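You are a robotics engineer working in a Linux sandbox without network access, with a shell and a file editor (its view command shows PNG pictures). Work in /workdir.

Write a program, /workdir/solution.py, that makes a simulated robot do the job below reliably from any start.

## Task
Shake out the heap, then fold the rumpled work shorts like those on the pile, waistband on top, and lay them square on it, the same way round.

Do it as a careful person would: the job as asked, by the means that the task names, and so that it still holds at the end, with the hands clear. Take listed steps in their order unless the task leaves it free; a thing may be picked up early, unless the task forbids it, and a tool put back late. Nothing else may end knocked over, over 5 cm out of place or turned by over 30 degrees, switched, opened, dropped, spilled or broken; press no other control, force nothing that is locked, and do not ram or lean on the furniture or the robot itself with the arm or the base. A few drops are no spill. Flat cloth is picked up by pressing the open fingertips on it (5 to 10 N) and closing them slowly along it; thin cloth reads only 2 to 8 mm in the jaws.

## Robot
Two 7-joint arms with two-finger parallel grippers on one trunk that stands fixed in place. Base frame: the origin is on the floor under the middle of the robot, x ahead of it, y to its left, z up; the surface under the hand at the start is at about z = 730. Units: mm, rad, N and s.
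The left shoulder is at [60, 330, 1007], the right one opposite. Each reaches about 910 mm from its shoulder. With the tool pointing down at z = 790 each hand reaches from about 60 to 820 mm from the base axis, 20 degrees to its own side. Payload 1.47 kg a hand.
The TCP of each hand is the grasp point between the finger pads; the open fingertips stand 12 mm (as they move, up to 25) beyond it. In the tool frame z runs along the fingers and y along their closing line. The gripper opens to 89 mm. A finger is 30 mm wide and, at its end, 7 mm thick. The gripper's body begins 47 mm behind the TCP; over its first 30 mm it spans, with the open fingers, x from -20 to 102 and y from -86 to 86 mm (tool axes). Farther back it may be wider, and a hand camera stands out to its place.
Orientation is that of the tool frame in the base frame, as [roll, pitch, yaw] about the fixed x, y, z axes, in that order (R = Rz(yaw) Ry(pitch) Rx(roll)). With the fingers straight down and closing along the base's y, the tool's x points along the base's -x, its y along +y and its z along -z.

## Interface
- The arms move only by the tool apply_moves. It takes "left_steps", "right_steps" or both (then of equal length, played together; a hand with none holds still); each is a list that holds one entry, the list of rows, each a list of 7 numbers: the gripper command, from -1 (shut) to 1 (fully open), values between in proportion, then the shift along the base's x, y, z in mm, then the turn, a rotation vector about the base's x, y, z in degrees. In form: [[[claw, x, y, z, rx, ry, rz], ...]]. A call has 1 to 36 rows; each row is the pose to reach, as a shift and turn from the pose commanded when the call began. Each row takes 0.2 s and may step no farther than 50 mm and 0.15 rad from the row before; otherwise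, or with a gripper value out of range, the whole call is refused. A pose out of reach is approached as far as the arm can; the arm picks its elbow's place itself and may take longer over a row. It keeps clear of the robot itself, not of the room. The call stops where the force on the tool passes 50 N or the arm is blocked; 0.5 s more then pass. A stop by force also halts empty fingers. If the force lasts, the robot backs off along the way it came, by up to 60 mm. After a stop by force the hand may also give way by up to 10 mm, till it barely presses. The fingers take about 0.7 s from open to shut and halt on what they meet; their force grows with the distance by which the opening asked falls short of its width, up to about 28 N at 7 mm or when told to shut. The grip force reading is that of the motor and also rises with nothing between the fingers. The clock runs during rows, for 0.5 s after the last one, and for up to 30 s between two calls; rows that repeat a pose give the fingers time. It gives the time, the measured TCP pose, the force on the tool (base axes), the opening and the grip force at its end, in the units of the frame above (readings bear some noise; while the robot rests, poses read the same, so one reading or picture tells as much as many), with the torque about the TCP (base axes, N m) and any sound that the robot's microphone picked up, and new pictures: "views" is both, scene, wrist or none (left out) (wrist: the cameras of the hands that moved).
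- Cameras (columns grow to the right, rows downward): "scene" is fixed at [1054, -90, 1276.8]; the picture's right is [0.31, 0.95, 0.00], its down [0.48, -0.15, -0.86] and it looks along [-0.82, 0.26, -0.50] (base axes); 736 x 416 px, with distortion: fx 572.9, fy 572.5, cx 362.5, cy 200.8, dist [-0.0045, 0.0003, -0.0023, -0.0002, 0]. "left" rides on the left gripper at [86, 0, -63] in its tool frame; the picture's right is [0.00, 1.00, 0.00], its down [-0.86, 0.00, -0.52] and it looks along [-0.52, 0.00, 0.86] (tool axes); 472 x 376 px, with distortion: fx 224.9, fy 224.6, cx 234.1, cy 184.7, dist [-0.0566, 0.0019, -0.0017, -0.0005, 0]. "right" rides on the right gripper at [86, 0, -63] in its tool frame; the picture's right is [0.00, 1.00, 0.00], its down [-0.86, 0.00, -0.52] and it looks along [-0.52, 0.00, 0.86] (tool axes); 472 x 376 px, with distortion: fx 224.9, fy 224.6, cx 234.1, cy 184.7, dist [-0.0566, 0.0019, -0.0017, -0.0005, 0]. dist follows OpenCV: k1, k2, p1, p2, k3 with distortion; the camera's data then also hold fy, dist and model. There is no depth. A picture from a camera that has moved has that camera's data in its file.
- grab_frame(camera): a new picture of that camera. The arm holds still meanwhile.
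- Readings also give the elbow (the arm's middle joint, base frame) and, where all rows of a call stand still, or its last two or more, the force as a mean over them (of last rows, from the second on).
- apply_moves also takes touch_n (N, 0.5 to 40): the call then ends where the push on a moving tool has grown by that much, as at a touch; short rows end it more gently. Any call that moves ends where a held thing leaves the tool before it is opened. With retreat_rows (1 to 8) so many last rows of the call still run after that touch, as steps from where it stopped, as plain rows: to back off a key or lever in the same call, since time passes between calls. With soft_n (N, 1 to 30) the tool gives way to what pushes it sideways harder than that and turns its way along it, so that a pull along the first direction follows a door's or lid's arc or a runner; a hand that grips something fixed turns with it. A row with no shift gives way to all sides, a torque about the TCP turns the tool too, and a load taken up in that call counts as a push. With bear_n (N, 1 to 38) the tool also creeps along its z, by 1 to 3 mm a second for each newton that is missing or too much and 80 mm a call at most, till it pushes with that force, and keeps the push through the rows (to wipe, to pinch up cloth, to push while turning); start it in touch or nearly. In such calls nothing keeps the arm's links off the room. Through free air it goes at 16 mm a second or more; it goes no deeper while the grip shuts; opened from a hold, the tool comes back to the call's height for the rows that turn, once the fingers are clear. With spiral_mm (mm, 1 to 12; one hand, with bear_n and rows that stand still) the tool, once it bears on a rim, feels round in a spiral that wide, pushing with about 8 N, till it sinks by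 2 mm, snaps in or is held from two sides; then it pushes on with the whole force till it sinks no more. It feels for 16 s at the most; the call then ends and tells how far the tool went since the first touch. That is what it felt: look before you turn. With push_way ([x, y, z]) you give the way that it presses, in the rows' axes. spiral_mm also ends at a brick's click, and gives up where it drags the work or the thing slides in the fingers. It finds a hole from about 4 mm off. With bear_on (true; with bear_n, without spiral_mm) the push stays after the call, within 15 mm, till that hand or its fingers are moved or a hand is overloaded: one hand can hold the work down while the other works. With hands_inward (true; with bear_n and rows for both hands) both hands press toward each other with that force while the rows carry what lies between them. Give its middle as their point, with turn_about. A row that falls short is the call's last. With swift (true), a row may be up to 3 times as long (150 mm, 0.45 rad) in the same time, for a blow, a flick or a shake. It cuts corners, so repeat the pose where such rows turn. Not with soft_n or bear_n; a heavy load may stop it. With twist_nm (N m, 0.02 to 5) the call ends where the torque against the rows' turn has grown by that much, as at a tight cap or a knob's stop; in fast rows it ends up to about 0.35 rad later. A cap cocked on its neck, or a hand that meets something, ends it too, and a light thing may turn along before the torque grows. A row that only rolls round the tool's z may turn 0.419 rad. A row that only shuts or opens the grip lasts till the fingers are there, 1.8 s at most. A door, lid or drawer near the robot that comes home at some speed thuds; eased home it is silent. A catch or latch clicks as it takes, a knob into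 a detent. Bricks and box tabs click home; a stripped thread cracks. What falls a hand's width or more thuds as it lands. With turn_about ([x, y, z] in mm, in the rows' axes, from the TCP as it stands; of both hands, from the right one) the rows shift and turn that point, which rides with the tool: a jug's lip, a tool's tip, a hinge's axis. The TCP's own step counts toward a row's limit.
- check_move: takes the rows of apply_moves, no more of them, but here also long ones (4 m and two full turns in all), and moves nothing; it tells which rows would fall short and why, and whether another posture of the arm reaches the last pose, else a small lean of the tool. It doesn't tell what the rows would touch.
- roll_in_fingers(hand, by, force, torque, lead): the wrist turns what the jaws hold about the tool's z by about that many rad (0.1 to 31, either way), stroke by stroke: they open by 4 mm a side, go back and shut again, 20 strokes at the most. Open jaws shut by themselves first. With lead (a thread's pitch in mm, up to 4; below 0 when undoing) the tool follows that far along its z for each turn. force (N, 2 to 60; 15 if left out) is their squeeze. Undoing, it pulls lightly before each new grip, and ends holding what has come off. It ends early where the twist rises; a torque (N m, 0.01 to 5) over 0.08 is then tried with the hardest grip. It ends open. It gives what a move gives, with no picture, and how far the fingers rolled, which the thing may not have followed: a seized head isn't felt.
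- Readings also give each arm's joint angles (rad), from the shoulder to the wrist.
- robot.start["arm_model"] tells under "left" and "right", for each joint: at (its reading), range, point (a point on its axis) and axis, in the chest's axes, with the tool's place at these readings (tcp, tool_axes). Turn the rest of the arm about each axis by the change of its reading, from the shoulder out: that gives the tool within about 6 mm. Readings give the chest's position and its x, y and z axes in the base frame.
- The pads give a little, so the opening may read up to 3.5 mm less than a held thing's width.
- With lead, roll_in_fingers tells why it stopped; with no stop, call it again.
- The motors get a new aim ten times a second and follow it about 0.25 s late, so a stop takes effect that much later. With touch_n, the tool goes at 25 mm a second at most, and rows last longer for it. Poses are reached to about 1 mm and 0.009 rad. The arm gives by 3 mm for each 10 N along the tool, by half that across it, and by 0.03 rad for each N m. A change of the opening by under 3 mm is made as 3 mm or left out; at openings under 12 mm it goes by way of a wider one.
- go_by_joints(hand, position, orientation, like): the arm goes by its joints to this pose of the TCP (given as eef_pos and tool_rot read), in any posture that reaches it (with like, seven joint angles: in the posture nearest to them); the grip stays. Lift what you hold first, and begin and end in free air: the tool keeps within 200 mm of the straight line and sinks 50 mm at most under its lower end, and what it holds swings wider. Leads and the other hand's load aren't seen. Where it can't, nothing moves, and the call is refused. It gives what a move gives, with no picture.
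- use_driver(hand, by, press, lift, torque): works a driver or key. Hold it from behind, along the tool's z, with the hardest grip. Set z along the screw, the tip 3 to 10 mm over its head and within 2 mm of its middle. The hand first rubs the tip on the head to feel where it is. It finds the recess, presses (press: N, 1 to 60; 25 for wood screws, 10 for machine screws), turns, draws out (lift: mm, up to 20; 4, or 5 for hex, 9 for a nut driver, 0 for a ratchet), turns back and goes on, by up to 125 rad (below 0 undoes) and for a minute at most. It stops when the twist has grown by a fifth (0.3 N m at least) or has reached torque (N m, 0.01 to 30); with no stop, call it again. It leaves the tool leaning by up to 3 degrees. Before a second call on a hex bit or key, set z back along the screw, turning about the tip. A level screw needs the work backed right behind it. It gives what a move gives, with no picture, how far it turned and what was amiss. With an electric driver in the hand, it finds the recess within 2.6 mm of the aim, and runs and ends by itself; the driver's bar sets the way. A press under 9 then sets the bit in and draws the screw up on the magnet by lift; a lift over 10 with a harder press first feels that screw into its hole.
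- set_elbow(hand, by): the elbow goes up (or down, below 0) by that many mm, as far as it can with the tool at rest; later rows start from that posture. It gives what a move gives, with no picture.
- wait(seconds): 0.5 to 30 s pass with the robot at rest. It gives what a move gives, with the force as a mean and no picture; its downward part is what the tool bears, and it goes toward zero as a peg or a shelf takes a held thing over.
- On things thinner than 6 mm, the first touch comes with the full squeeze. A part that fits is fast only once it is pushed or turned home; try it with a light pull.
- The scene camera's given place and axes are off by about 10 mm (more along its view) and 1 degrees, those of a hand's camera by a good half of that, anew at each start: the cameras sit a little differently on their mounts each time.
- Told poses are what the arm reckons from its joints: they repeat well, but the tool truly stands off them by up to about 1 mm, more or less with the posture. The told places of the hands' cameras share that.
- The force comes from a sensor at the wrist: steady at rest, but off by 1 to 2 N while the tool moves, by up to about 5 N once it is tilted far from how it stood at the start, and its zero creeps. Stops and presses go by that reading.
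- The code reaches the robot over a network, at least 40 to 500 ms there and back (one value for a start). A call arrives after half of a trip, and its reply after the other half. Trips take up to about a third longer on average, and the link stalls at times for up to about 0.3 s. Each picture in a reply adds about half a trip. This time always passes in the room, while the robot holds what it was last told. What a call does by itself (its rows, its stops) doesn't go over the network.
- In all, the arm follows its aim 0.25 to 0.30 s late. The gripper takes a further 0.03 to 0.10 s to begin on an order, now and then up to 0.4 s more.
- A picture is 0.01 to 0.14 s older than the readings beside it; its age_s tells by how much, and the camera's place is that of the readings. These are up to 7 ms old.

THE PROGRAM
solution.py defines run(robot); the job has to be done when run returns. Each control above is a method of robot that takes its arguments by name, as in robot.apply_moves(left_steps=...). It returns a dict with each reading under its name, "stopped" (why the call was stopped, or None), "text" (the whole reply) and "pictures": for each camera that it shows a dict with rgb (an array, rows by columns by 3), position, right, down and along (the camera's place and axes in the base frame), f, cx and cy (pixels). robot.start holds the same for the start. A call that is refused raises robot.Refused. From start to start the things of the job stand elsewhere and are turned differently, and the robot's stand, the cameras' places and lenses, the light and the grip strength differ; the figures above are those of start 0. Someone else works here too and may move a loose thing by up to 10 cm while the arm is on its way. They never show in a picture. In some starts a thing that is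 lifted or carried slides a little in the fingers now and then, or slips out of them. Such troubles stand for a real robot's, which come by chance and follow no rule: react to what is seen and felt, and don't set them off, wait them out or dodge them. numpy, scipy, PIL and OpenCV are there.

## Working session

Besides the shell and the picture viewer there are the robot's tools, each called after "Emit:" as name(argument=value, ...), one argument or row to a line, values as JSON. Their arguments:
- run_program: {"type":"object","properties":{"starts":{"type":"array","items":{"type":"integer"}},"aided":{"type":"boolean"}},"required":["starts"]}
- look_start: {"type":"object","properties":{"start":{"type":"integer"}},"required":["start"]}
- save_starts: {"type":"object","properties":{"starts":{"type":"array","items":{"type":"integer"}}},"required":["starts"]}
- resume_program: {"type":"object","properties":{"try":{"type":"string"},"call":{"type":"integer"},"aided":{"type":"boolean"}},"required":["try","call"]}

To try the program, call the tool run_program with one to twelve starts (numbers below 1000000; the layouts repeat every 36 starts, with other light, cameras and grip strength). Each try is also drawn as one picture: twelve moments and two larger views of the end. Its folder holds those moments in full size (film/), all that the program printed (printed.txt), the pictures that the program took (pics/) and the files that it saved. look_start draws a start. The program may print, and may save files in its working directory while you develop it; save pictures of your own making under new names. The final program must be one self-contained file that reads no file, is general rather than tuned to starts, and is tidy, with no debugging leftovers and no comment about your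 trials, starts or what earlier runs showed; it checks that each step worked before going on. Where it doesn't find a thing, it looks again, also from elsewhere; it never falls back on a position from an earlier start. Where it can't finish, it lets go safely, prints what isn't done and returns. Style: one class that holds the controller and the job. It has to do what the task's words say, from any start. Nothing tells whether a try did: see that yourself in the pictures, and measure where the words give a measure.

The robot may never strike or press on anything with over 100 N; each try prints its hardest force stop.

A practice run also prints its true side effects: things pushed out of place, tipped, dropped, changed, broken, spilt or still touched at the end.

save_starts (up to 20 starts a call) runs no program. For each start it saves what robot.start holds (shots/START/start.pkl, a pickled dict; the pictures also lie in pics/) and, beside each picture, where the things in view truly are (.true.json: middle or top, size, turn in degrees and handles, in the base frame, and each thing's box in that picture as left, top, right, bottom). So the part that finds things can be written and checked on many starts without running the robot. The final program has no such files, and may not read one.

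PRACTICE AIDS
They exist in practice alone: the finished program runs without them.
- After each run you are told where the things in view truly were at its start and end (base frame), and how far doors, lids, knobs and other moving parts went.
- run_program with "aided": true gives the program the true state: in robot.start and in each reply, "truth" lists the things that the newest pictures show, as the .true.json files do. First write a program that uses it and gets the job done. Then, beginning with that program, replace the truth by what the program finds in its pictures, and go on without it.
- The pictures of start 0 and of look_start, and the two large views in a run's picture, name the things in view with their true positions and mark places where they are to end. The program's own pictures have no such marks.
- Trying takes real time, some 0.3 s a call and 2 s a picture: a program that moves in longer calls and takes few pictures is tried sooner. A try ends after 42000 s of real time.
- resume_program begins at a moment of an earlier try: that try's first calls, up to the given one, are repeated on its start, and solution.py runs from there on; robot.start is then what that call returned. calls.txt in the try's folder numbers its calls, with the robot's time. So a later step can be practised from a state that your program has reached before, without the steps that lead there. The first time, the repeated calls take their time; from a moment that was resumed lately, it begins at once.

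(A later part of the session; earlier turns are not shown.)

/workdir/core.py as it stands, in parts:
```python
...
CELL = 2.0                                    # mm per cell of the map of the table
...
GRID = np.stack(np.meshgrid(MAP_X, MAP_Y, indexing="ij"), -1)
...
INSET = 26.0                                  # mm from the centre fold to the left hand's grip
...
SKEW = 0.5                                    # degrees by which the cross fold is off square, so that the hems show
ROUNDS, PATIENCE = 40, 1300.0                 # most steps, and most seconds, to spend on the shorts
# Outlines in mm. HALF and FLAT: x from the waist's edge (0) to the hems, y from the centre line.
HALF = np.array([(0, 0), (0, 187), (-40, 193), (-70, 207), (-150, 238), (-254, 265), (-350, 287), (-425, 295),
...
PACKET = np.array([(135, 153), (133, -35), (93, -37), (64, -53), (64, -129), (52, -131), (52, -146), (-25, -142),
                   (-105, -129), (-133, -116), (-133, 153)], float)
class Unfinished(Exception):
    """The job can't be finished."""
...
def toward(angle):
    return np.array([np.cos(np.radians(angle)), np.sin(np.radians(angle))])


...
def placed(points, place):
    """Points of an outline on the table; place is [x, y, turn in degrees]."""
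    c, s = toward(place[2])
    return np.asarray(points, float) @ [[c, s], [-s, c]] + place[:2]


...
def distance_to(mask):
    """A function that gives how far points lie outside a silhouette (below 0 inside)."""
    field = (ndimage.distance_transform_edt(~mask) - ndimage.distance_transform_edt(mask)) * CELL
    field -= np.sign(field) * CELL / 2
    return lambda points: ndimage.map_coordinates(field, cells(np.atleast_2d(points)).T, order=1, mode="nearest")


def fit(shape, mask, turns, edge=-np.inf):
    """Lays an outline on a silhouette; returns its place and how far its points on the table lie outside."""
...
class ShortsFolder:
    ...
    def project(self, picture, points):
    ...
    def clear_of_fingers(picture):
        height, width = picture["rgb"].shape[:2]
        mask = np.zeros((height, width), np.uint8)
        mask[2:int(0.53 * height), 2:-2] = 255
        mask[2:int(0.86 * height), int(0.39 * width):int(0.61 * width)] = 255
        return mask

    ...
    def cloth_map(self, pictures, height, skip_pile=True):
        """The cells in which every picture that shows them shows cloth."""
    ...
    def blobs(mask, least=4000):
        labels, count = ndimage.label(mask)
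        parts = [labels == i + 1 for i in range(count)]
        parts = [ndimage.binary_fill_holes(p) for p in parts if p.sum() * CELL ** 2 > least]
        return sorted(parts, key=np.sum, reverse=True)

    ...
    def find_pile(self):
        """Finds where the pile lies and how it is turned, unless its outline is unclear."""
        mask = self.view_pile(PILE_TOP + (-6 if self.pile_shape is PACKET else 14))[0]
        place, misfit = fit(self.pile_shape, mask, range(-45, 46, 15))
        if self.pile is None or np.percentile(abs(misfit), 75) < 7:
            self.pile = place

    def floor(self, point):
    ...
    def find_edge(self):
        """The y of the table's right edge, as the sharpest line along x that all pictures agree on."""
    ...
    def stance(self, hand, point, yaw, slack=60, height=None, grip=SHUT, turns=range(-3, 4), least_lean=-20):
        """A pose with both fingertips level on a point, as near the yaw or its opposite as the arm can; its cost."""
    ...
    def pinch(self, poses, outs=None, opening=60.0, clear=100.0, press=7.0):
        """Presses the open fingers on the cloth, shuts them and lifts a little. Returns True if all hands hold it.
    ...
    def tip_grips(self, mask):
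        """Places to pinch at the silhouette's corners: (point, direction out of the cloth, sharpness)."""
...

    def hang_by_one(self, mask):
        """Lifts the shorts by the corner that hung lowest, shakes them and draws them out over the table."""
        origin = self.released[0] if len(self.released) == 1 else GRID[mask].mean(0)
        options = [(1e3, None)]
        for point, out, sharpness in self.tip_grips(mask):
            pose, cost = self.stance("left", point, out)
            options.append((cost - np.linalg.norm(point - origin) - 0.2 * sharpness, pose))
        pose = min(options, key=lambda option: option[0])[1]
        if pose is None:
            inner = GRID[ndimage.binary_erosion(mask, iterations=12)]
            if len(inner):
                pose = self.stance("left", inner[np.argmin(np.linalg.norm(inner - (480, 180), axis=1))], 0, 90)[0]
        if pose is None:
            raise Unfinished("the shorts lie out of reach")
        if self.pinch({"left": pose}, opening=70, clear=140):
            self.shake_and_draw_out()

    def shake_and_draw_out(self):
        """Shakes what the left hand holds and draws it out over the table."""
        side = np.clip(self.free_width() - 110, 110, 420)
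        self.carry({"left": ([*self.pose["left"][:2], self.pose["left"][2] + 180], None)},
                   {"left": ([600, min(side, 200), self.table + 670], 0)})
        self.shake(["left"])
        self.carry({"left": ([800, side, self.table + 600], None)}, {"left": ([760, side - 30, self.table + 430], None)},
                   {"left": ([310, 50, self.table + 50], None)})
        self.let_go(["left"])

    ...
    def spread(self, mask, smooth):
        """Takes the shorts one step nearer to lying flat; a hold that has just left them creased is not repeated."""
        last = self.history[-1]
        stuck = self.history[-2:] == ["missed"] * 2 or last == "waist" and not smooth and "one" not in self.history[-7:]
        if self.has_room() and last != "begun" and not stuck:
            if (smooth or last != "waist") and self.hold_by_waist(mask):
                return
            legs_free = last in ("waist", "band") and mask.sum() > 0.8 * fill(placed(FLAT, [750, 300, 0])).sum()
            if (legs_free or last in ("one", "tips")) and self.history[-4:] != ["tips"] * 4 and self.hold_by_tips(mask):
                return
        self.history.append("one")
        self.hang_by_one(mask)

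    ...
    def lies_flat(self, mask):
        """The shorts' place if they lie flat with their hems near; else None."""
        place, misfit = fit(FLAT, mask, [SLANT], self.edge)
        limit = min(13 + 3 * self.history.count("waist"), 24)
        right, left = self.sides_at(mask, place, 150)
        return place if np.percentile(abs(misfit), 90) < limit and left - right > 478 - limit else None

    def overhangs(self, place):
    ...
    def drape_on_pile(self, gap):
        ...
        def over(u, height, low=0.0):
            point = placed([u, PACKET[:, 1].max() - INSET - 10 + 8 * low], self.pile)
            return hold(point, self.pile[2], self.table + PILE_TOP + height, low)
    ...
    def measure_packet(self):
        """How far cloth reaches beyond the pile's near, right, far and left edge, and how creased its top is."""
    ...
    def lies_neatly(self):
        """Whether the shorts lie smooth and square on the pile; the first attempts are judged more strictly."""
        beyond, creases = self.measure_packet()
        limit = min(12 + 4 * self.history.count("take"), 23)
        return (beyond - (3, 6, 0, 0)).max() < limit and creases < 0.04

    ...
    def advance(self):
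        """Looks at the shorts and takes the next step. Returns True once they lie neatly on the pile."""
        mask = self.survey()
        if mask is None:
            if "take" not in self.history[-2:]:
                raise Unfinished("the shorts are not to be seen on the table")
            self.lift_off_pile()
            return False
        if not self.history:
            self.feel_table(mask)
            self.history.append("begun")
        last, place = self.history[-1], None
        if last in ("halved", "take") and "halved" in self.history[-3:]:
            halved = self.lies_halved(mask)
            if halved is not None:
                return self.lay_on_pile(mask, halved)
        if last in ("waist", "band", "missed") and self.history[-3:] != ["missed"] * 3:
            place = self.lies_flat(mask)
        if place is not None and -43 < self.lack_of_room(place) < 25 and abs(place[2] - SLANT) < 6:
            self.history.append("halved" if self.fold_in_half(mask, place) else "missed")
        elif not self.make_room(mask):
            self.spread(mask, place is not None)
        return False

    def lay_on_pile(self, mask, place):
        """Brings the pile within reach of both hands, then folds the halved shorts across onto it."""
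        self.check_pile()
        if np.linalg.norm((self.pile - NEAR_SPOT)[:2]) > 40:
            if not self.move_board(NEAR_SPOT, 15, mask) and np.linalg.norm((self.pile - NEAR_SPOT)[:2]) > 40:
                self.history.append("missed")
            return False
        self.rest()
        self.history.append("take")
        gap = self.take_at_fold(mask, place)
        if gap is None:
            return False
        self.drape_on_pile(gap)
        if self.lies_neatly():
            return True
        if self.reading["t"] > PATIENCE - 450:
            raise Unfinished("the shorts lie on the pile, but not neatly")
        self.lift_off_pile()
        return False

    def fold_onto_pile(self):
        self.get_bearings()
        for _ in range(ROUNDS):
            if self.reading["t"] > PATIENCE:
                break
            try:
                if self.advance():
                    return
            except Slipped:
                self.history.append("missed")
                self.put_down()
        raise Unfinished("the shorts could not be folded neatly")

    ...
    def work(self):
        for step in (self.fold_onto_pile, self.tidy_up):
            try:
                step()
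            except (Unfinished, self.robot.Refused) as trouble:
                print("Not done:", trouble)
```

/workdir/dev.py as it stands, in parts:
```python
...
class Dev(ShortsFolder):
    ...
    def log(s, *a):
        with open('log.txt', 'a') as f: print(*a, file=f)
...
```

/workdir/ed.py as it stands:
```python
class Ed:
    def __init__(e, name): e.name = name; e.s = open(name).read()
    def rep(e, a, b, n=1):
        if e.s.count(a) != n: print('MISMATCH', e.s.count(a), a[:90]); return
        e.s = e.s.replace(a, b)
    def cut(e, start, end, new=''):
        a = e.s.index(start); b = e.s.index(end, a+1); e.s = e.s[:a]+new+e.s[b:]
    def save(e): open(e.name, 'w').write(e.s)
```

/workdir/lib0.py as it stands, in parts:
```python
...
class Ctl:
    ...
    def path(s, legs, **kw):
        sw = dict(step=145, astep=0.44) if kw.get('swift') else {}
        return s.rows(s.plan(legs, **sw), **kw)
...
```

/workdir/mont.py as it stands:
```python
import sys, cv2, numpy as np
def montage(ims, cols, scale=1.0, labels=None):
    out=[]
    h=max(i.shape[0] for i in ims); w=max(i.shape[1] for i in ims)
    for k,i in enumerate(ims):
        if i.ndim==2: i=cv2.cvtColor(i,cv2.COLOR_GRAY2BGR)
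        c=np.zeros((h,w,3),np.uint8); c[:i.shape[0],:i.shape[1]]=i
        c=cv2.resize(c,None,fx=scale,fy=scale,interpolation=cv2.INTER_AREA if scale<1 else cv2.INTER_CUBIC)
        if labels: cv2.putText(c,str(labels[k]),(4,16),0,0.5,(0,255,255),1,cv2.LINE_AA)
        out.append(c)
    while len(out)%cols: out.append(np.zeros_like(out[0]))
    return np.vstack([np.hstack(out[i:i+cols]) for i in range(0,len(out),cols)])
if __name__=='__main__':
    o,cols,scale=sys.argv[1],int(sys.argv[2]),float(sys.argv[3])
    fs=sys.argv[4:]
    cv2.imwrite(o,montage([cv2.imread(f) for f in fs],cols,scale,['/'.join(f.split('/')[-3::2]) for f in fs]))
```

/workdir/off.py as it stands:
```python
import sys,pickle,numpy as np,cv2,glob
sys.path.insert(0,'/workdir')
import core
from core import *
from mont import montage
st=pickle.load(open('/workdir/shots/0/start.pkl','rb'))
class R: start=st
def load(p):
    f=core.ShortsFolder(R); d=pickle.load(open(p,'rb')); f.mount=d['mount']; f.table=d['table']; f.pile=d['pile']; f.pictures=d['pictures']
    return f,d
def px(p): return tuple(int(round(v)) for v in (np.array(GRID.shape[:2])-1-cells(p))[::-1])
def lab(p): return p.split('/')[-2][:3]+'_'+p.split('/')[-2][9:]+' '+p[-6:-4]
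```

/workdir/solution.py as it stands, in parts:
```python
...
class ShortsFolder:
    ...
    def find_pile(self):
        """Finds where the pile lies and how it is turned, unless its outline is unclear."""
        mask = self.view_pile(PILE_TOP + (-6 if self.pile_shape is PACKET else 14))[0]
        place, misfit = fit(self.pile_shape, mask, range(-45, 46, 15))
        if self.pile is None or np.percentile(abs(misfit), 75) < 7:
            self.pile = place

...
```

```bash
cd /workdir && cat > judge.py <<'E'
import numpy as np,sys,glob,re,ast
sys.path.insert(0,'/workdir')
from core import placed
def judge(name,t,p):
    turn=p['yaw']+90
    turn=(turn+90)%180-90
    loc=lambda q:np.r_[placed(np.array(q[:2],float)-p['centre'][:2],[0,0,-turn]),q[2]-774]
    P=np.array([loc(q) for q in t['corners']+t['own_corners']+[t['neck']]])
    lo,hi=P[:,:2].min(0),P[:,:2].max(0)
    box=np.array([278,317])/2
    out=np.r_[-box-lo,hi-box]
    print(name,'out(near,right,far,left)',out.round().astype(int),'size diff',(hi-lo-2*box).round().astype(int),'top',t['top_z']-774,'corners',P[:4].round().astype(int).tolist())
if __name__=='__main__':
  for r in sys.argv[1:]:
    for d in sorted(glob.glob('runs/%s_start*'%r)):
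        for l in open(d+'/log.txt'):
            if l.startswith('== end'):
                a,b=re.findall(r'\{[^}]*\}',l); judge(d[5:],ast.literal_eval(a),ast.literal_eval(b))
E
python judge.py 031
```

```text
031_start100 out(near,right,far,left) [-7 -9 -3  0] size diff [-10  -9] top 30.0 corners [[-132, 149, 15], [-127, -121, 23], [49, -150, 14], [135, 158, 5]]
031_start101 out(near,right,far,left) [ -7  19 -15 -14] size diff [-22   4] top 43.0 corners [[-118, 144, 18], [-132, -109, 7], [46, -177, -7], [121, 140, 10]]
031_start102 out(near,right,far,left) [ -7  19  -8 -11] size diff [-15   8] top 49.0 corners [[-132, -131, 9], [57, -178, 9], [131, 142, 14], [-114, 147, 19]]
031_start103 out(near,right,far,left) [ -7 -14  -5 -10] size diff [-13 -24] top 33.0 corners [[-132, 143, 25], [-129, -118, 10], [63, -145, 13], [129, 148, 6]]
031_start104 out(near,right,far,left) [ 3 26 -3 -8] size diff [ 0 18] top 38.0 corners [[-115, 148, 18], [-142, -126, 9], [32, -184, 14], [128, 150, 8]]
031_start105 out(near,right,far,left) [ -8   0  -3 -12] size diff [-10 -11] top 36.0 corners [[-120, 147, 25], [-131, -126, 18], [55, -159, 13], [136, 135, 13]]
031_start106 out(near,right,far,left) [-9  4 -6 -1] size diff [-14   3] top 32.0 corners [[-124, 157, 16], [-130, -127, 20], [54, -163, 24], [133, 148, 11]]
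031_start107 out(near,right,far,left) [ 119  405   79 -319] size diff [199  86] top 12.0 corners [[-193, -161, -24], [-258, -564, -22], [183, -514, -42], [218, -169, -22]]
031_start108 out(near,right,far,left) [ 242  498  -50 -237] size diff [192 260] top 7.0 corners [[-296, -80, -6], [-381, -656, -31], [-172, -569, -42], [84, -175, -19]]
031_start109 out(near,right,far,left) [-12  10  -5 -19] size diff [-17  -9] top 39.0 corners [[-123, 139, 7], [-127, -114, -1], [43, -169, 10], [131, 139, 10]]
031_start110 out(near,right,far,left) [ 135  396   84 -425] size diff [219 -28] top 10.0 corners [[-274, -539, -34], [-262, -555, -8], [214, -432, -41], [112, -266, -27]]
031_start111 out(near,right,far,left) [  55  501  -98 -351] size diff [-43 150] top 22.0 corners [[-80, -660, -16], [41, -643, -29], [-45, -193, -42], [-194, -219, -31]]
```

```bash
cd /workdir && python - <<'E'
import cv2,glob,numpy as np
from mont import montage
fs=sorted(glob.glob('runs/031_start*/side_*.png'))
ims=[np.clip(cv2.imread(f)[40:260,60:420]*1.4,0,255).astype('u1') for f in fs]
cv2.imwrite('tmp/a.png',montage(ims,4,1.1,[f[14:17] for f in fs]))
E
```

```text
(no output)
```

View /workdir/tmp/a.png

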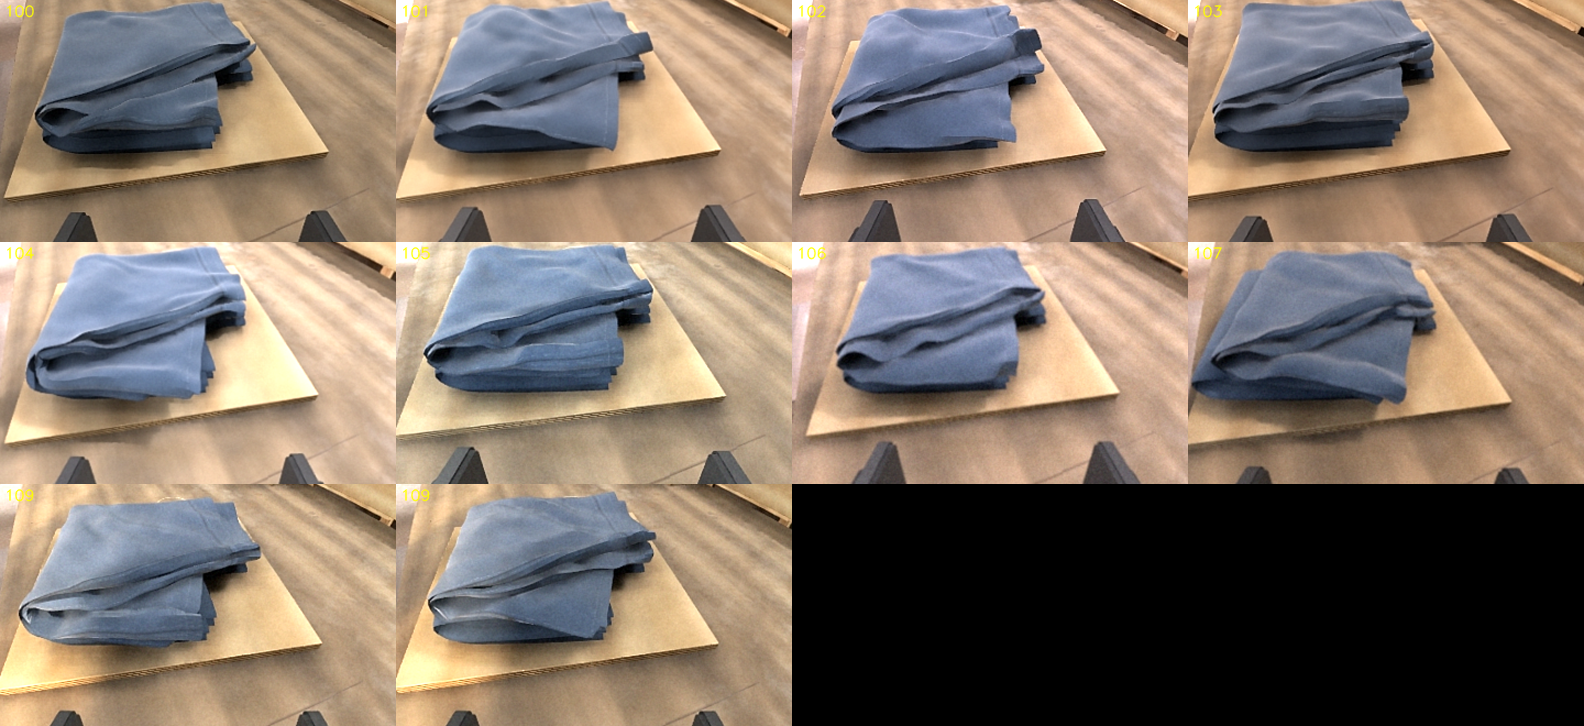

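```bash
cd /workdir && grep -h REFUSED runs/02[5-9]_start*/log.txt runs/03*_start*/log.txt | cut -d' ' -f3-14 | sort | uniq -c | sort -rn | head; python - <<'E'
import glob,re,ast,numpy as np
n=0
for d in sorted(glob.glob('runs/02[1-9]_start*')+glob.glob('runs/03*_start*')):
    try: L=[l for l in open(d+'/log.txt') if l.startswith('== saved')]
    except: continue
    n+=1; first=None
    for l in L:
        m=re.findall(r'\[[^\]]*\]',l)
        if len(m)<3: continue
        t=np.array(ast.literal_eval(m[1]))[:2]; e=np.array(m[2][1:-1].split(),float)[:2]; c=np.array(ast.literal_eval(m[0]))[:2]
        if np.linalg.norm(t-e)>12: print(d,l.strip()[:110]); break
        if first is None: first=c
        elif re.match(r'== saved begun call',l) and np.linalg.norm(c-first)>15: print('heap',d,first,c); first=c
print(n)
E
grep -h "pinch failed" runs/02[89]_start*/log.txt runs/03*_start*/log.txt | wc -l; grep -c "put down" runs/02[89]_start*/log.txt runs/03*_start*/log.txt | grep -v ":[01]$"
```

```text
runs/021_start23 == saved one tips waist call 275 [420.0, 290.0, 740.0] [484.0, 663.0, 766.0] [488. 690.  -1.]
runs/028_start48 == saved draped call 168 [439.0, 433.0, 785.0] [422.0, 438.0, 766.0] [451. 432. -11.]
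runs/031_start107 == saved draped call 178 [436.0, 442.0, 784.0] [410.0, 435.0, 766.0] [438. 432. -11.]
110
1
runs/028_start50/log.txt:2
```

```bash
cd /workdir
python - <<'E'
from ed import Ed
e=Ed('core.py')
e.rep('PACKET[:, 1].max() - INSET - 10 + 8 * low','PACKET[:, 1].max() - INSET - 3 + 8 * low')
e.rep('''        return place if np.percentile(abs(misfit), 90) < limit and left - right > 478 - limit else None
''','''        corner_shows = distance_to(mask)(placed([-473, 294], place))[0] < limit + 12
        return place if np.percentile(abs(misfit), 90) < limit and left - right > 463 and corner_shows else None
''')
e.rep('''        if self.pile is None or np.percentile(abs(misfit), 75) < 7:
            self.pile = place
''','''        along = placed(GRID[mask] - place[:2], [0, 0, -place[2]])[:, 0]
        near, far = self.pile_shape[:, 0].min() - along.min(), along.max() - self.pile_shape[:, 0].max()
        if 15 < near + far < 50 and abs(place[2] - self.pile[2]) < 5 if self.pile is not None else False:
            self.pile = place + np.r_[(far - near) / 2 * toward(place[2]), 0]
        elif self.pile is None or np.percentile(abs(misfit), 75) < 7:
            self.pile = place
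''')
e.save()
E
cat > tmp/piletest.py <<'E'
import sys,json; sys.path.insert(0,'/workdir')
from off import *
import re,ast
def pic(p):
    d=json.load(open(p[:-3]+'json')); d=d.get('camera',d); d={k:(np.array(v,float) if isinstance(v,list) else v) for k,v in d.items()}
    d['rgb']=cv2.imread(p)[...,::-1].copy(); d['hand']='left'; return d
for run in sys.argv[1:]:
  for d in sorted(glob.glob('runs/%s'%run)):
    f,t=load(sorted(glob.glob(d+'/top_*.pkl'))[0])
    ps=sorted(glob.glob(d+'/pics/*_left.png')); P=[pic(p) for p in ps]
    out=[]
    for a,b,n in zip(P,P[1:],ps):
        if abs(a['position'][2]-f.table-450)<12 and abs(b['position'][2]-f.table-450)<12 and np.linalg.norm(b['position'][:2]-a['position'][:2]-(110,-100))<15:
            parts=f.blobs(f.cloth_map([a,b],f.table+38,skip_pile=False),30000)
            if not parts: continue
            mask=sorted(parts,key=lambda part:-GRID[part][:,1].mean())[0]
            place,m=fit(PACKET,mask,range(-45,46,15))
            al=placed(GRID[mask]-place[:2],[0,0,-place[2]])[:,0]
            out.append('%s %s m%.0f n%.0f f%.0f'%(n[-12:-9],place.round().astype(int).tolist(),np.percentile(abs(m),75),-133-al.min(),al.max()-135))
    print(d[5:],' | '.join(out))
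E
cat runs/031_start107/pics/018_left.json | head -c 600; echo; python tmp/piletest.py '031_start*' 2>&1 | cut -c1-420
```

```text
{"position": [620.9, 180.1, 1231.3], "right": [-0.0165, -0.9957, 0.0907], "down": [-0.987, 0.0307, 0.1582], "along": [-0.1602, -0.0869, -0.9833], "f": 224.9, "cx": 234.1, "cy": 184.7, "fy": 224.6, "dist": [-0.0566, 0.0019, -0.0017, -0.0005, 0], "model": "radial", "age_s": 0.044}
031_start100 014 [585, 654, 19] m1 n0 f2 | 031 [565, 702, 10] m2 n1 f4 | 142 [564, 702, 10] m2 n1 f3 | 149 [574, 429, -5] m2 n2 f2 | 156 [572, 411, -6] m2 n2 f1 | 163 [452, 428, -11] m1 n2 f2 | 170 [452, 429, -11] m1 n2 f3 | 197 [456, 435, -11] m10 n16 f5 | 209 [461, 643, 10] m11 n12 f16 | 215 [569, 675, 19] m10 n18 f4 | 222 [576, 656, 19] m10 n17 f4
031_start101 015 [467, 682, 10] m4 n2 f6 | 218 [466, 683, 10] m2 n1 f4 | 225 [462, 432, -11] m2 n2 f3 | 231 [462, 432, -11] m2 n2 f3 | 259 [462, 431, -11] m9 n14 f11 | 270 [476, 674, 12] m9 n20 f6
031_start102 013 [555, 639, -15] m1 n1 f3 | 030 [575, 700, -4] m2 n1 f2 | 231 [575, 700, -4] m2 n1 f2 | 238 [541, 415, -10] m1 n1 f2 | 244 [454, 431, -12] m1 n1 f2 | 252 [453, 431, -12] m1 n1 f3 | 284 [457, 431, -13] m9 n8 f11 | 294 [507, 647, -15] m9 n9 f11 | 301 [553, 638, -14] m8 n10 f11
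031_start103 014 [564, 528, 4] m3 n3 f3 | 031 [562, 578, 14] m2 n2 f4 | 045 [537, 693, 8] m2 n2 f4 | 132 [537, 691, 8] m2 n2 f4 | 140 [538, 429, -7] m2 n2 f3 | 147 [536, 416, -8] m2 n3 f3 | 154 [454, 431, -12] m2 n2 f3 | 160 [454, 431, -12] m2 n2 f3 | 188 [455, 431, -12] m6 n23 f5 | 200 [472, 533, -6] m7 n14 f4 | 207 [549, 539, 8] m6 n13 f8
031_start104 014 [564, 641, 6] m2 n-0 f2 | 031 [560, 696, 1] m2 n1 f1 | 217 [560, 696, 1] m2 n0 f1 | 224 [541, 419, -9] m2 n1 f2 | 230 [455, 434, -11] m2 n0 f1 | 238 [455, 434, -12] m2 n1 f1 | 266 [455, 433, -13] m5 n17 f5 | 277 [478, 640, -1] m5 n15 f4 | 284 [562, 642, 6] m5 n13 f4
031_start105 015 [558, 689, 21] m1 n-0 f1 | 033 [543, 719, 15] m2 n1 f2 | 124 [542, 719, 15] m2 n0 f2 | 131 [569, 432, -4] m2 n0 f1 | 138 [569, 413, -5] m2 n-0 f1 | 145 [451, 428, -11] m2 n-0 f1 | 152 [451, 429, -11] m2 n0 f1 | 180 [451, 425, -12] m6 n14 f4 | 192 [459, 669, 10] m6 n12 f4 | 199 [545, 691, 19] m6 n11 f3
031_start106 014 [488, 614, 1] m3 n2 f4 | 032 [487, 693, 0] m2 n-0 f2 | 119 [487, 692, 0] m2 n2 f2 | 127 [459, 430, -12] m2 n2 f2 | 133 [459, 429, -12] m2 n2 f2 | 162 [461, 434, -11] m7 n13 f2 | 174 [479, 615, 1] m10 n15 f2
031_start107 013 [477, 556, 11] m4 n4 f6 | 030 [461, 629, -4] m2 n3 f3 | 044 [465, 692, 0] m2 n1 f2 | 167 [465, 691, 0] m2 n1 f3 | 174 [438, 431, -11] m2 n3 f2 | 181 [438, 432, -11] m2 n2 f3 | 209 [440, 432, -12] m22 n33 f2 | 219 [470, 689, 0] m20 n36 f0 | 234 [464, 688, -2] m10 n28 f1 | 318 [448, 551, 9] m16 n4 f28
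031_start108 014 [554, 662, 11] m2 n0 f3 | 032 [542, 702, 4] m2 n0 f3 | 336 [542, 660, 10] m4 n31 f3
031_start109 014 [495, 678, 22] m2 n2 f3 | 031 [477, 707, 16] m2 n1 f3 | 120 [477, 707, 16] m2 n1 f2 | 128 [494, 434, -8] m2 n1 f1 | 135 [493, 422, -8] m1 n1 f1 | 142 [454, 429, -12] m1 n2 f2 | 148 [454, 429, -12] m1 n3 f1 | 177 [453, 428, -12] m15 n18 f17 | 187 [483, 687, -1] m16 n17 f17 | 203 [483, 688, 0] m2 n1 f1 | 285 [483, 689, -1] m2 n0 f1 | 291 [453, 429, -11] m1 n2 f2 | 298 [453, 429, -11] m1 n2 f2 | 325 [45
031_start110 015 [483, 617, 7] m3 n2 f3 | 033 [475, 694, 1] m2 n1 f2 | 320 [481, 621, 8] m2 n1 f3
031_start111 013 [518, 606, -20] m2 n1 f2 | 032 [548, 701, -4] m2 n0 f1 | 199 [548, 701, -4] m2 n1 f1 | 206 [511, 418, -10] m2 n0 f1 | 212 [454, 429, -12] m2 n0 f1 | 219 [454, 428, -12] m2 n-0 f2 | 256 [482, 691, -1] m2 n-0 f1 | 303 [478, 615, -10] m2 n0 f2 | 309 [521, 611, -17] m1 n0 f2
```

```bash
cd /workdir && python - <<'E'
from ed import Ed
e=Ed('core.py')
e.rep('''        if 15 < near + far < 50 and abs(place[2] - self.pile[2]) < 5 if self.pile is not None else False:
            self.pile = place + np.r_[(far - near) / 2 * toward(place[2]), 0]
        elif self.pile is None or np.percentile(abs(misfit), 75) < 7:
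            self.pile = place
''','''        staggered = 15 < near + far < 50        # the upper pair has slid on the lower one: their middle counts
        if self.pile is None or np.percentile(abs(misfit), 75) < (20 if staggered else 7):
            self.pile = place + staggered * np.r_[(far - near) / 2 * toward(place[2]), 0]
''')
e.cut('''    def hang_by_one(self, mask):''','''    def shake_and_draw_out(self):''','''    def hang_by_one(self, mask):
        """Lifts the shorts by the corner that hung lowest, shakes them and draws them out over the table.

        Halved shorts are lifted by their upper layer alone, so that they fall open."""
        halved = "halved" in self.history[-3:]
        origin = self.released[0] if len(self.released) == 1 else GRID[mask].mean(0)
        options = [(1e3, None)]
        for point, out, sharpness in () if halved else self.tip_grips(mask):
            pose, cost = self.stance("left", point, out)
            options.append((cost - np.linalg.norm(point - origin) - 0.2 * sharpness, pose))
        pose = min(options, key=lambda option: option[0])[1]
        if pose is None:
            depth = ndimage.distance_transform_edt(mask) * CELL
            inner = GRID[depth >= min(45 if halved else 24, depth.max())]
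            point = inner[np.argmin(np.linalg.norm(inner - ((680, 30) if halved else (480, 180)), axis=1))]
            pose = self.stance("left", point, 0, 90)[0]
        if pose is None:
            raise Unfinished("the shorts lie out of reach")
        opening, press = (40, 5) if halved else (70, 7)
        if self.pinch({"left": pose}, opening=opening, clear=140, press=press):
            self.shake_and_draw_out()

''')
e.rep('''        stuck = self.history[-2:] == ["missed"] * 2 or last == "waist" and not smooth and "one" not in self.history[-7:]
''','''        circling = self.history[-3:-1] == ["waist", "tips"] or "one" not in self.history[-7:]
        stuck = self.history[-2:] == ["missed"] * 2 or last == "waist" and not smooth and circling
''')
e.rep('''        """Whether the shorts lie smooth and square on the pile; the first attempts are judged more strictly."""
        beyond, creases = self.measure_packet()
        limit = min(12 + 4 * self.history.count("take"), 23)
''','''        """Whether the shorts lie smooth and square on the pile, judged more strictly while there is time to spare."""
        beyond, creases = self.measure_packet()
        limit = np.interp(self.reading["t"], (600, PATIENCE - REFOLD), (17, 23))
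''')
e.rep('''        if self.reading["t"] > PATIENCE - 450:''','''        if self.reading["t"] > PATIENCE - REFOLD:''')
e.rep('''ROUNDS, PATIENCE = 40, 1300.0                 # most steps, and most seconds, to spend on the shorts
''','''ROUNDS, PATIENCE = 50, 1400.0                 # most steps, and most seconds, to spend on spreading the shorts
REFOLD = 300.0                                # seconds of that which must be left to fold them anew
''')
e.rep('''            if self.reading["t"] > PATIENCE:
                break
''','''            if self.reading["t"] > PATIENCE and self.history[-1] not in ("waist", "halved"):
                break
''')
e.rep('''            if "take" not in self.history[-2:]:''','''            if "take" not in self.history[-4:]:''')
e.save()
E
sed -n '/def hang_by_one/,/def put_down/p' core.py; cat tmp/dry.py; cat mk.sh
```

```text
    def hang_by_one(self, mask):
        """Lifts the shorts by the corner that hung lowest, shakes them and draws them out over the table.

        Halved shorts are lifted by their upper layer alone, so that they fall open."""
        halved = "halved" in self.history[-3:]
        origin = self.released[0] if len(self.released) == 1 else GRID[mask].mean(0)
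        options = [(1e3, None)]
        for point, out, sharpness in () if halved else self.tip_grips(mask):
            pose, cost = self.stance("left", point, out)
            options.append((cost - np.linalg.norm(point - origin) - 0.2 * sharpness, pose))
        pose = min(options, key=lambda option: option[0])[1]
        if pose is None:
            depth = ndimage.distance_transform_edt(mask) * CELL
            inner = GRID[depth >= min(45 if halved else 24, depth.max())]
            point = inner[np.argmin(np.linalg.norm(inner - ((680, 30) if halved else (480, 180)), axis=1))]
            pose = self.stance("left", point, 0, 90)[0]
        if pose is None:
            raise Unfinished("the shorts lie out of reach")
        opening, press = (40, 5) if halved else (70, 7)
        if self.pinch({"left": pose}, opening=opening, clear=140, press=press):
            self.shake_and_draw_out()

    def shake_and_draw_out(self):
        """Shakes what the left hand holds and draws it out over the table."""
        side = np.clip(self.free_width() - 110, 110, 420)
        self.carry({"left": ([*self.pose["left"][:2], self.pose["left"][2] + 180], None)},
                   {"left": ([600, min(side, 200), self.table + 670], 0)})
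        self.shake(["left"])
        self.carry({"left": ([800, side, self.table + 600], None)}, {"left": ([760, side - 30, self.table + 430], None)},
                   {"left": ([310, 50, self.table + 50], None)})
        self.let_go(["left"])

    def put_down(self):
"""dry run of solution.py on a kinematic fake robot with recorded survey pictures"""
import sys, os, pickle, glob, random, numpy as np
from scipy.spatial.transform import Rotation as Rot
sys.path.insert(0, '/workdir'); os.makedirs('/tmp/dry_start1', exist_ok=True); os.chdir('/tmp/dry_start1')
import solution as S
st = pickle.load(open('/workdir/shots/0/start.pkl', 'rb'))
class Fake:
    class Refused(Exception): pass
    start = st
    def __init__(s, slip): s.r = dict(st, stopped=None, text=''); s.slip = slip; s.n = 0
    def apply_moves(s, views='none', **kw):
        r = dict(s.r, stopped=None, text=''); s.n += 1
        for h in S.HANDS:
            if h+'_steps' not in kw: continue
            rows = np.array(kw[h+'_steps'][0]); k = 3 if kw.get('swift') else 1
            assert 1 <= len(rows) <= 36 and abs(rows[:, 0]).max() <= 1
            d = np.linalg.norm(np.diff(np.vstack([[0, 0, 0], rows[:, 1:4]]), axis=0), axis=1).max()
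            R = Rot.from_rotvec(np.vstack([[0, 0, 0], rows[:, 4:]]), degrees=True); a = (R[1:]*R[:-1].inv()).magnitude().max()
            assert d <= 50*k and a <= .15*k, (d, a)
            r[h+'_eef_pos'] = list(np.array(r[h+'_eef_pos'])+rows[-1, 1:4])
            r[h+'_tool_rot'] = list((R[-1]*Rot.from_euler('xyz', r[h+'_tool_rot'])).as_euler('xyz'))
            was = r[h+'_width']; r[h+'_width'] = 4. if rows[-1, 0] == -1 else (rows[-1, 0]+1)*44.5
            if was == 4 and r[h+'_width'] == 4 and random.random() < s.slip: r[h+'_width'] = 0.; r['stopped'] = 'x'; r['text'] = 'stopped in row 1 (%s hand): the held thing left the tool' % h
            elif was == 0 and r[h+'_width'] == 4: r[h+'_width'] = 0.
            q = list(r[h+'_joint angles']); P = np.array(r[h+'_eef_pos']); yaw = s.owner.want[h]
            q[6] = np.radians(yaw-S.heading(P-s.owner.shoulder[h]))*(1 if h == 'left' else -1); q[2] = 0; r[h+'_joint angles'] = q
            if s.owner.stretch_of(h, np.r_[P, yaw, s.owner.lean[h], 0]) > 649: print('FAR', h, P.round(), s.owner.history[-1:])
        r['t'] += .2*len(rows)+.6; r['pictures'] = {h: dict(s.owner.pictures[0]) for h in S.HANDS} if s.owner.pictures else {}
        s.r = r; return r
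base = getattr(S, 'Dev', S.ShortsFolder)
class Dry(base):
    limit = 1e9; redo_until = 0; redo_limit = 1e9
    want = {}; lean = {}
    def play(s, rows, **o):
        for h, p in rows[-1].items(): s.want[h] = p[3]; s.lean[h] = p[4:6]
        return super().play(rows, **o)
    def get_bearings(s):
        d = s.data[0]; s.mount = d['mount']; s.pile = d['pile']; s.home = s.pile.copy(); s.edge = -78.; s.pictures = d['pictures']
    def survey(s):
        s.rest(); d = s.data[min(s.i, len(s.data)-1)]; s.i += 1; s.pictures = s.seen = d['pictures']; s.mask = d['mask']; s.polys = []; return d['mask']
    def find_pile(s): pass
    def view_pile(s, height): return [S.fill(S.placed(S.PACKET, s.pile))]
    def save(s, tag=''): pass
for seed, (run, slip, redo) in enumerate([(sys.argv[1], 0, 0), (sys.argv[1], 0, 1e9), (sys.argv[1], .08, 0), (sys.argv[2], .03, 0)]):
    random.seed(seed); S.ROUNDS = 11
    f = Fake(slip); s = Dry(f); f.owner = s; s.i = 0; s.redo_until = redo
    s.data = [d for d in (pickle.load(open(p, 'rb')) for p in sorted(glob.glob('/workdir/runs/%s/top_*.pkl' % run))) if d['tag'] != 'final' and (d['tag'] != 'patted' or d['mask'] is not None)]
    for d in s.data:
        if d['mask'] is None:
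            s.mount = d['mount']; s.pile = d['pile']; d['mask'] = s.blobs(s.cloth_map(d['pictures'], 736))[0]
    s.data.insert(1, s.data[1])
    s.work(); print(s.history, f.n, round(f.r['t']))
cat core.py dev.py exp.py > solution.py; python3 -m py_compile solution.py; date
```

```bash
cd /workdir && python - <<'E'
from ed import Ed
e=Ed('core.py')
e.rep('''        halved = "halved" in self.history[-3:]
''','''        halved = self.history[-2] in ("halved", "take")
''')
e.save()
E
cat > final.sh <<'E'
{ cat core.py; printf '\n\ndef run(robot):\n    ShortsFolder(robot).work()\n'; } > solution.py; python3 -m py_compile solution.py; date
E
sh final.sh; python -m pyflakes solution.py 2>&1 | head; awk 'length>122{print FILENAME": "FNR": "length}' solution.py; python tmp/dry.py 028_start48 029_start61 2>&1 | tail; python tmp/dry.py 031_start111 031_start110 2>&1 | tail; python - <<'E'
import sys; sys.path.insert(0,'/workdir')
from off import *
# the stricter flatness test and the inner pinch on saved surveys
for p in sorted(glob.glob('runs/03[01]_start*/top_*.pkl')):
    f,t=load(p)
    if t['tag']=='fold':
        f.edge=f.find_edge(); f.history=t['history']
        if f.lies_flat(t['mask']) is None: print('now rejected',lab(p))
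for p in ('runs/031_start111/top_11.pkl','runs/031_start100/top_06.pkl'):
    f,t=load(p); f.edge=f.find_edge(); f.history=['halved','one']
    f.pinch=lambda poses,**k: print(lab(p),t['tag'],poses['left'].round(),k)
    f.hang_by_one(t['mask'])
E
```

```text
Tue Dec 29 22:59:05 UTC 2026
python3.13: No module named pyflakes
['begun', 'one', 'tips', 'tips', 'waist', 'tips', 'waist', 'halved', 'take'] 158 331
['begun', 'one', 'tips', 'tips', 'waist', 'tips', 'waist', 'halved', 'take'] 158 331
Not done: the shorts could not be folded neatly
['begun', 'one', 'tips', 'tips', 'missed', 'waist', 'missed', 'band', 'waist', 'halved', 'take', 'missed', 'one'] 170 353
['begun', 'one', 'tips', 'tips', 'waist', 'halved', 'take'] 128 270
Not done: the shorts could not be folded neatly
['begun', 'one', 'tips', 'tips', 'waist', 'one', 'tips', 'tips', 'waist', 'tips', 'tips', 'tips'] 180 374
Not done: the shorts could not be folded neatly
['begun', 'one', 'tips', 'tips', 'waist', 'one', 'tips', 'tips', 'waist', 'tips', 'tips', 'tips'] 180 374
Not done: the shorts could not be folded neatly
['begun', 'one', 'tips', 'tips', 'missed', 'missed', 'one', 'tips', 'missed', 'waist', 'tips', 'tips', 'tips', 'missed'] 169 335
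Not done: the shorts could not be folded neatly
['begun', 'one', 'tips', 'tips', 'waist', 'one', 'tips', 'one', 'tips', 'tips', 'waist', 'tips'] 177 362
now rejected 031_105 04
now rejected 031_111 08
031_111 11 one [658.  30. 755.   0.   0.   0.  -1.] {'opening': 40, 'clear': 140, 'press': 5}
031_100 06 halved [676.  30. 754.   0.   0.   0.  -1.] {'opening': 40, 'clear': 140, 'press': 5}
```

```bash
cd /workdir && grep "== flat fit" runs/031_start105/log.txt | cut -c1-90; python - <<'E'
import sys,json; sys.path.insert(0,'/workdir')
from off import *
f,t=load('runs/031_start105/top_04.pkl'); print('edge here',f.find_edge(), 'in run', pickle.load(open(sorted(glob.glob('runs/031_start105/state_*.pkl'))[0],'rb'))['edge'])
f.edge=pickle.load(open(sorted(glob.glob('runs/031_start105/state_*.pkl'))[0],'rb'))['edge']; f.history=t['history']; print(f.lies_flat(t['mask']))
def pic(p):
    d=json.load(open(p[:-3]+'json')); d={k:(np.array(v,float) if isinstance(v,list) else v) for k,v in d.items()}
    d['rgb']=cv2.imread(p)[...,::-1].copy(); d['hand']='left'; return d
f,t=load('runs/031_start107/top_01.pkl')
ps=sorted(glob.glob('runs/031_start107/pics/*_left.png'))
for n,first in (('013',True),('234',False),('318',False)):
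    i=[k for k,p in enumerate(ps) if n+'_' in p][0]; it=iter([pic(ps[i]),pic(ps[i+1])])
    f.look=lambda **k:{'left':next(it)}
    if first: f.pile=None
    f.find_pile(); print(n,f.pile.round(1))
E
grep -n "#" solution.py | cut -c1-150
```

```text
== flat fit [731.3, 125.2, -6.8] [33. 34.] [ 1.9  5.2 10.8] True ([[234, -92, 704], [294, 
edge here -132.0 in run None
10:CRAMPED = {"left": 240.0, "right": 340.0}     # least mm from shoulder to wrist; nearer, the elbow swings out
12:CELL = 2.0                                    # mm per cell of the map of the table
18:HOLD_AT, HOLD_WIDTH = 247.0, 266.0            # mm from the waist's edge to the grips at the cross fold; width there
19:OVERHANG = 27.0                               # mm that the side seams must stand over the table's edge there
20:LAY_OVERHANG, SLANT = 23.0, -7.0              # the spread shorts lie aslant, with their side seam along that edge
21:NEAR_SPOT = np.array([450.0, 425.0, -12.0])   # where both hands reach the pile
22:INSET = 26.0                                  # mm from the centre fold to the left hand's grip
23:TAB_WAY, TAB_SHORT = 157.0, -6.0              # the hem corner's pinch: its direction, and mm that it is laid short
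24:SLACK = 50.0                                  # mm that the seam between the hands sags by while the leg is turned over
25:SKEW = 0.5                                    # degrees by which the cross fold is off square, so that the hems show
26:ROUNDS, PATIENCE = 50, 1400.0                 # most steps, and most seconds, to spend on spreading the shorts
27:REFOLD = 300.0                                # seconds of that which must be left to fold them anew
28:# Outlines in mm. HALF and FLAT: x from the waist's edge (0) to the hems, y from the centre line.
32:# PACKET: from the middle of folded shorts, x toward the waistband and y toward the centre fold.
159:    # ---- Motion. A pose is [x, y, z, yaw, lean x, lean y, grip], its angles in degrees. ----
284:    # ---- Cameras ----
441:        staggered = 15 < near + far < 50        # the upper pair has slid on the lower one: their middle counts
549:    # ---- Handling cloth ----
656:    # ---- The board under the pile ----
679:        lever = -135 ** 2 * np.radians(1) / length        # mm off the middle for each degree of turn
735:    # ---- Shaking out ----
873:        whole = length > 322 and not hidden     # a corner may be turned under
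945:    # ---- Folding ----
1052:            if width >= 14:     # the jaws have the table's top
1054:            else:               # the jaws have one leg at the most: both hands draw the shorts farther out
1134:    # ---- The job ----Traceback (most recent call last):
  File "<stdin>", line 4, in <module>
  File "/workdir/core.py", line 956, in lies_flat
    place, misfit = fit(FLAT, mask, [SLANT], self.edge)
                    ~~~^^^^^^^^^^^^^^^^^^^^^^^^^^^^^^^^
  File "/workdir/core.py", line 104, in fit
    kept = points[placed(points, place)[:, 1] > edge + 12]
                                                ~~~~~^~~~
TypeError: unsupported operand type(s) for +: 'NoneType' and 'int'
```

```bash
cd /workdir && python - <<'E'
import sys,json; sys.path.insert(0,'/workdir')
from off import *
E=[];M=[]
for d in sorted(glob.glob('runs/02[1-9]_start*')+glob.glob('runs/03*_start*')):
    ss=sorted(glob.glob(d+'/state_*.pkl'),key=lambda s:int(s.split('_')[-1][:-4]))
    if len(ss)<2: continue
    s=pickle.load(open(ss[1],'rb')); E.append(s.get('edge'))
print([e if e is None else int(e) for e in E])
# margin of the edge line over the runner-up in first surveys
for p in sorted(glob.glob('runs/029_start*/top_01.pkl')+glob.glob('runs/03*_start*/top_01.pkl')):
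    f,t=load(p)
    xs, ys = np.arange(260, 800, 6.0), np.arange(-180, 20, 1.0)
    points, scores = np.stack(np.broadcast_arrays(xs[:, None], ys, f.table), -1), []
    for pic in f.pictures:
        u, v = f.project(pic, points)
        colour = np.log(cv2.remap(pic["rgb"].astype(np.float32), u, v, cv2.INTER_LINEAR) + 8)
        shown = cv2.remap(f.clear_of_fingers(pic), u, v, cv2.INTER_NEAREST).all(1)
        change = np.linalg.norm(ndimage.gaussian_filter1d(colour, 1.5, axis=1, order=1), axis=2)
        scores.append(np.median(change[shown], 0))
    s=np.min(scores,0); i=np.argmax(s); r=np.where(abs(ys-ys[i])>12,s,0); j=np.argmax(r)
    M.append('%d/%d:%.2f'%(ys[i],ys[j],r[j]/s[i]))
print(' '.join(M))
E
```

```text
[-76, -79, -75, -79, -79, -79, -78, -79, -78, -78, -76, -78, -76, -79, -75, -80, -77, -79, -79, -78, -79, -77, -76, -80, -79, -76, -79, -76, -80, -78, -80, -79, -78, -80, -79, -76, -79, -81, -79, -78, -76, -79, -77, -78, -77, -76, -77, -79, -78, -78, -78, -79, -76, -82, -78, -77, -77, -79, -79, -75, -75, -80, -76, -80, -80, -77, -80, -79, -76, -78, -79, -77, -76, -79, -80, -77, -76, -79, -76, -79, -77, -78, -79, -78, -78, -77, -78, -79, -78, -77, -77, -79, -79, -78, -81, -78, -77]
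-80/-142:0.14 -77/-136:0.19 -79/-139:0.18 -79/-136:0.30 -78/-150:0.25 -80/-138:0.33 -78/-141:0.15 -76/-136:0.17 -77/-136:0.16 -80/-141:0.27 -76/-140:0.20 -76/-141:0.13 -79/-142:0.13 -79/-151:0.17 -77/-134:0.40 -78/-148:0.27 -79/-145:0.16 -76/-143:0.16 -79/-139:0.22 -76/-140:0.21 -79/-146:0.20 -79/-136:0.30 -78/-163:0.24 -79/-149:0.21 -78/-146:0.17 -78/-140:0.12 -78/-168:0.18 -78/-140:0.16 -76/-139:0.29 -76/-135:0.32 -78/-143:0.22 -78/-139:0.13 -78/-136:0.30 -80/-137:0.21 -78/-134:0.19 -77/-152:0.29
```

```bash
cd /workdir && python - <<'E'
import sys,json; sys.path.insert(0,'/workdir')
from off import *
for p in sorted(glob.glob('runs/029_start*/top_*.pkl')+glob.glob('runs/03[01]_start*/top_*.pkl')):
    f,t=load(p)
    if t['tag']=='fold':
        ss=sorted(glob.glob(p[:-10]+'state_*.pkl'),key=lambda s:int(s.split('_')[-1][:-4]))
        f.edge=pickle.load(open(ss[1],'rb'))['edge']; f.history=t['history']
        if f.lies_flat(t['mask']) is None: print('now rejected',lab(p))
def pic(p):
    d=json.load(open(p[:-3]+'json')); d={k:(np.array(v,float) if isinstance(v,list) else v) for k,v in d.items()}
    d['rgb']=cv2.imread(p)[...,::-1].copy(); d['hand']='left'; return d
f,t=load('runs/031_start107/top_01.pkl')
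ps=sorted(glob.glob('runs/031_start107/pics/*_left.png'))
for n,first in (('013',True),('234',False),('318',False)):
    i=[k for k,p in enumerate(ps) if n+'_' in p][0]; it=iter([pic(ps[i]),pic(ps[i+1])])
    f.look=lambda **k:{'left':next(it)}
    if first: f.pile=None
    f.find_pile(); print(n,f.pile.round(1))
E
cp core.py tmp/core032.py; sh final.sh; tail -22 solution.py; df -h /workdir | tail -1
```

```text
now rejected 031_111 08
013 [477.3 556.3  10.8]
234 [450.9 688.1  -2.1]
318 [459.9 553.1   9.2]
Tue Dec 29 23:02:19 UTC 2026

    def tidy_up(self):
        """Lets go, slides the board back to its place and takes the hands away."""
        if any(pose[6] < OPEN or pose[2] < self.table + 150 for pose in self.pose.values()):
            self.put_down()
        self.rest()
        if self.home is not None:
            self.move_board(self.home, 18)
            self.rest()
            if np.linalg.norm((self.pile - self.home)[:2]) > 40 or abs(self.pile[2] - self.home[2]) > 20:
                raise Unfinished("the board is not back in its place")

    def work(self):
        for step in (self.fold_onto_pile, self.tidy_up):
            try:
                step()
            except (Unfinished, self.robot.Refused) as trouble:
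                print("Not done:", trouble)


def run(robot):
    ShortsFolder(robot).work()
/dev/vda        252G  7.1G   75G   9% /
```

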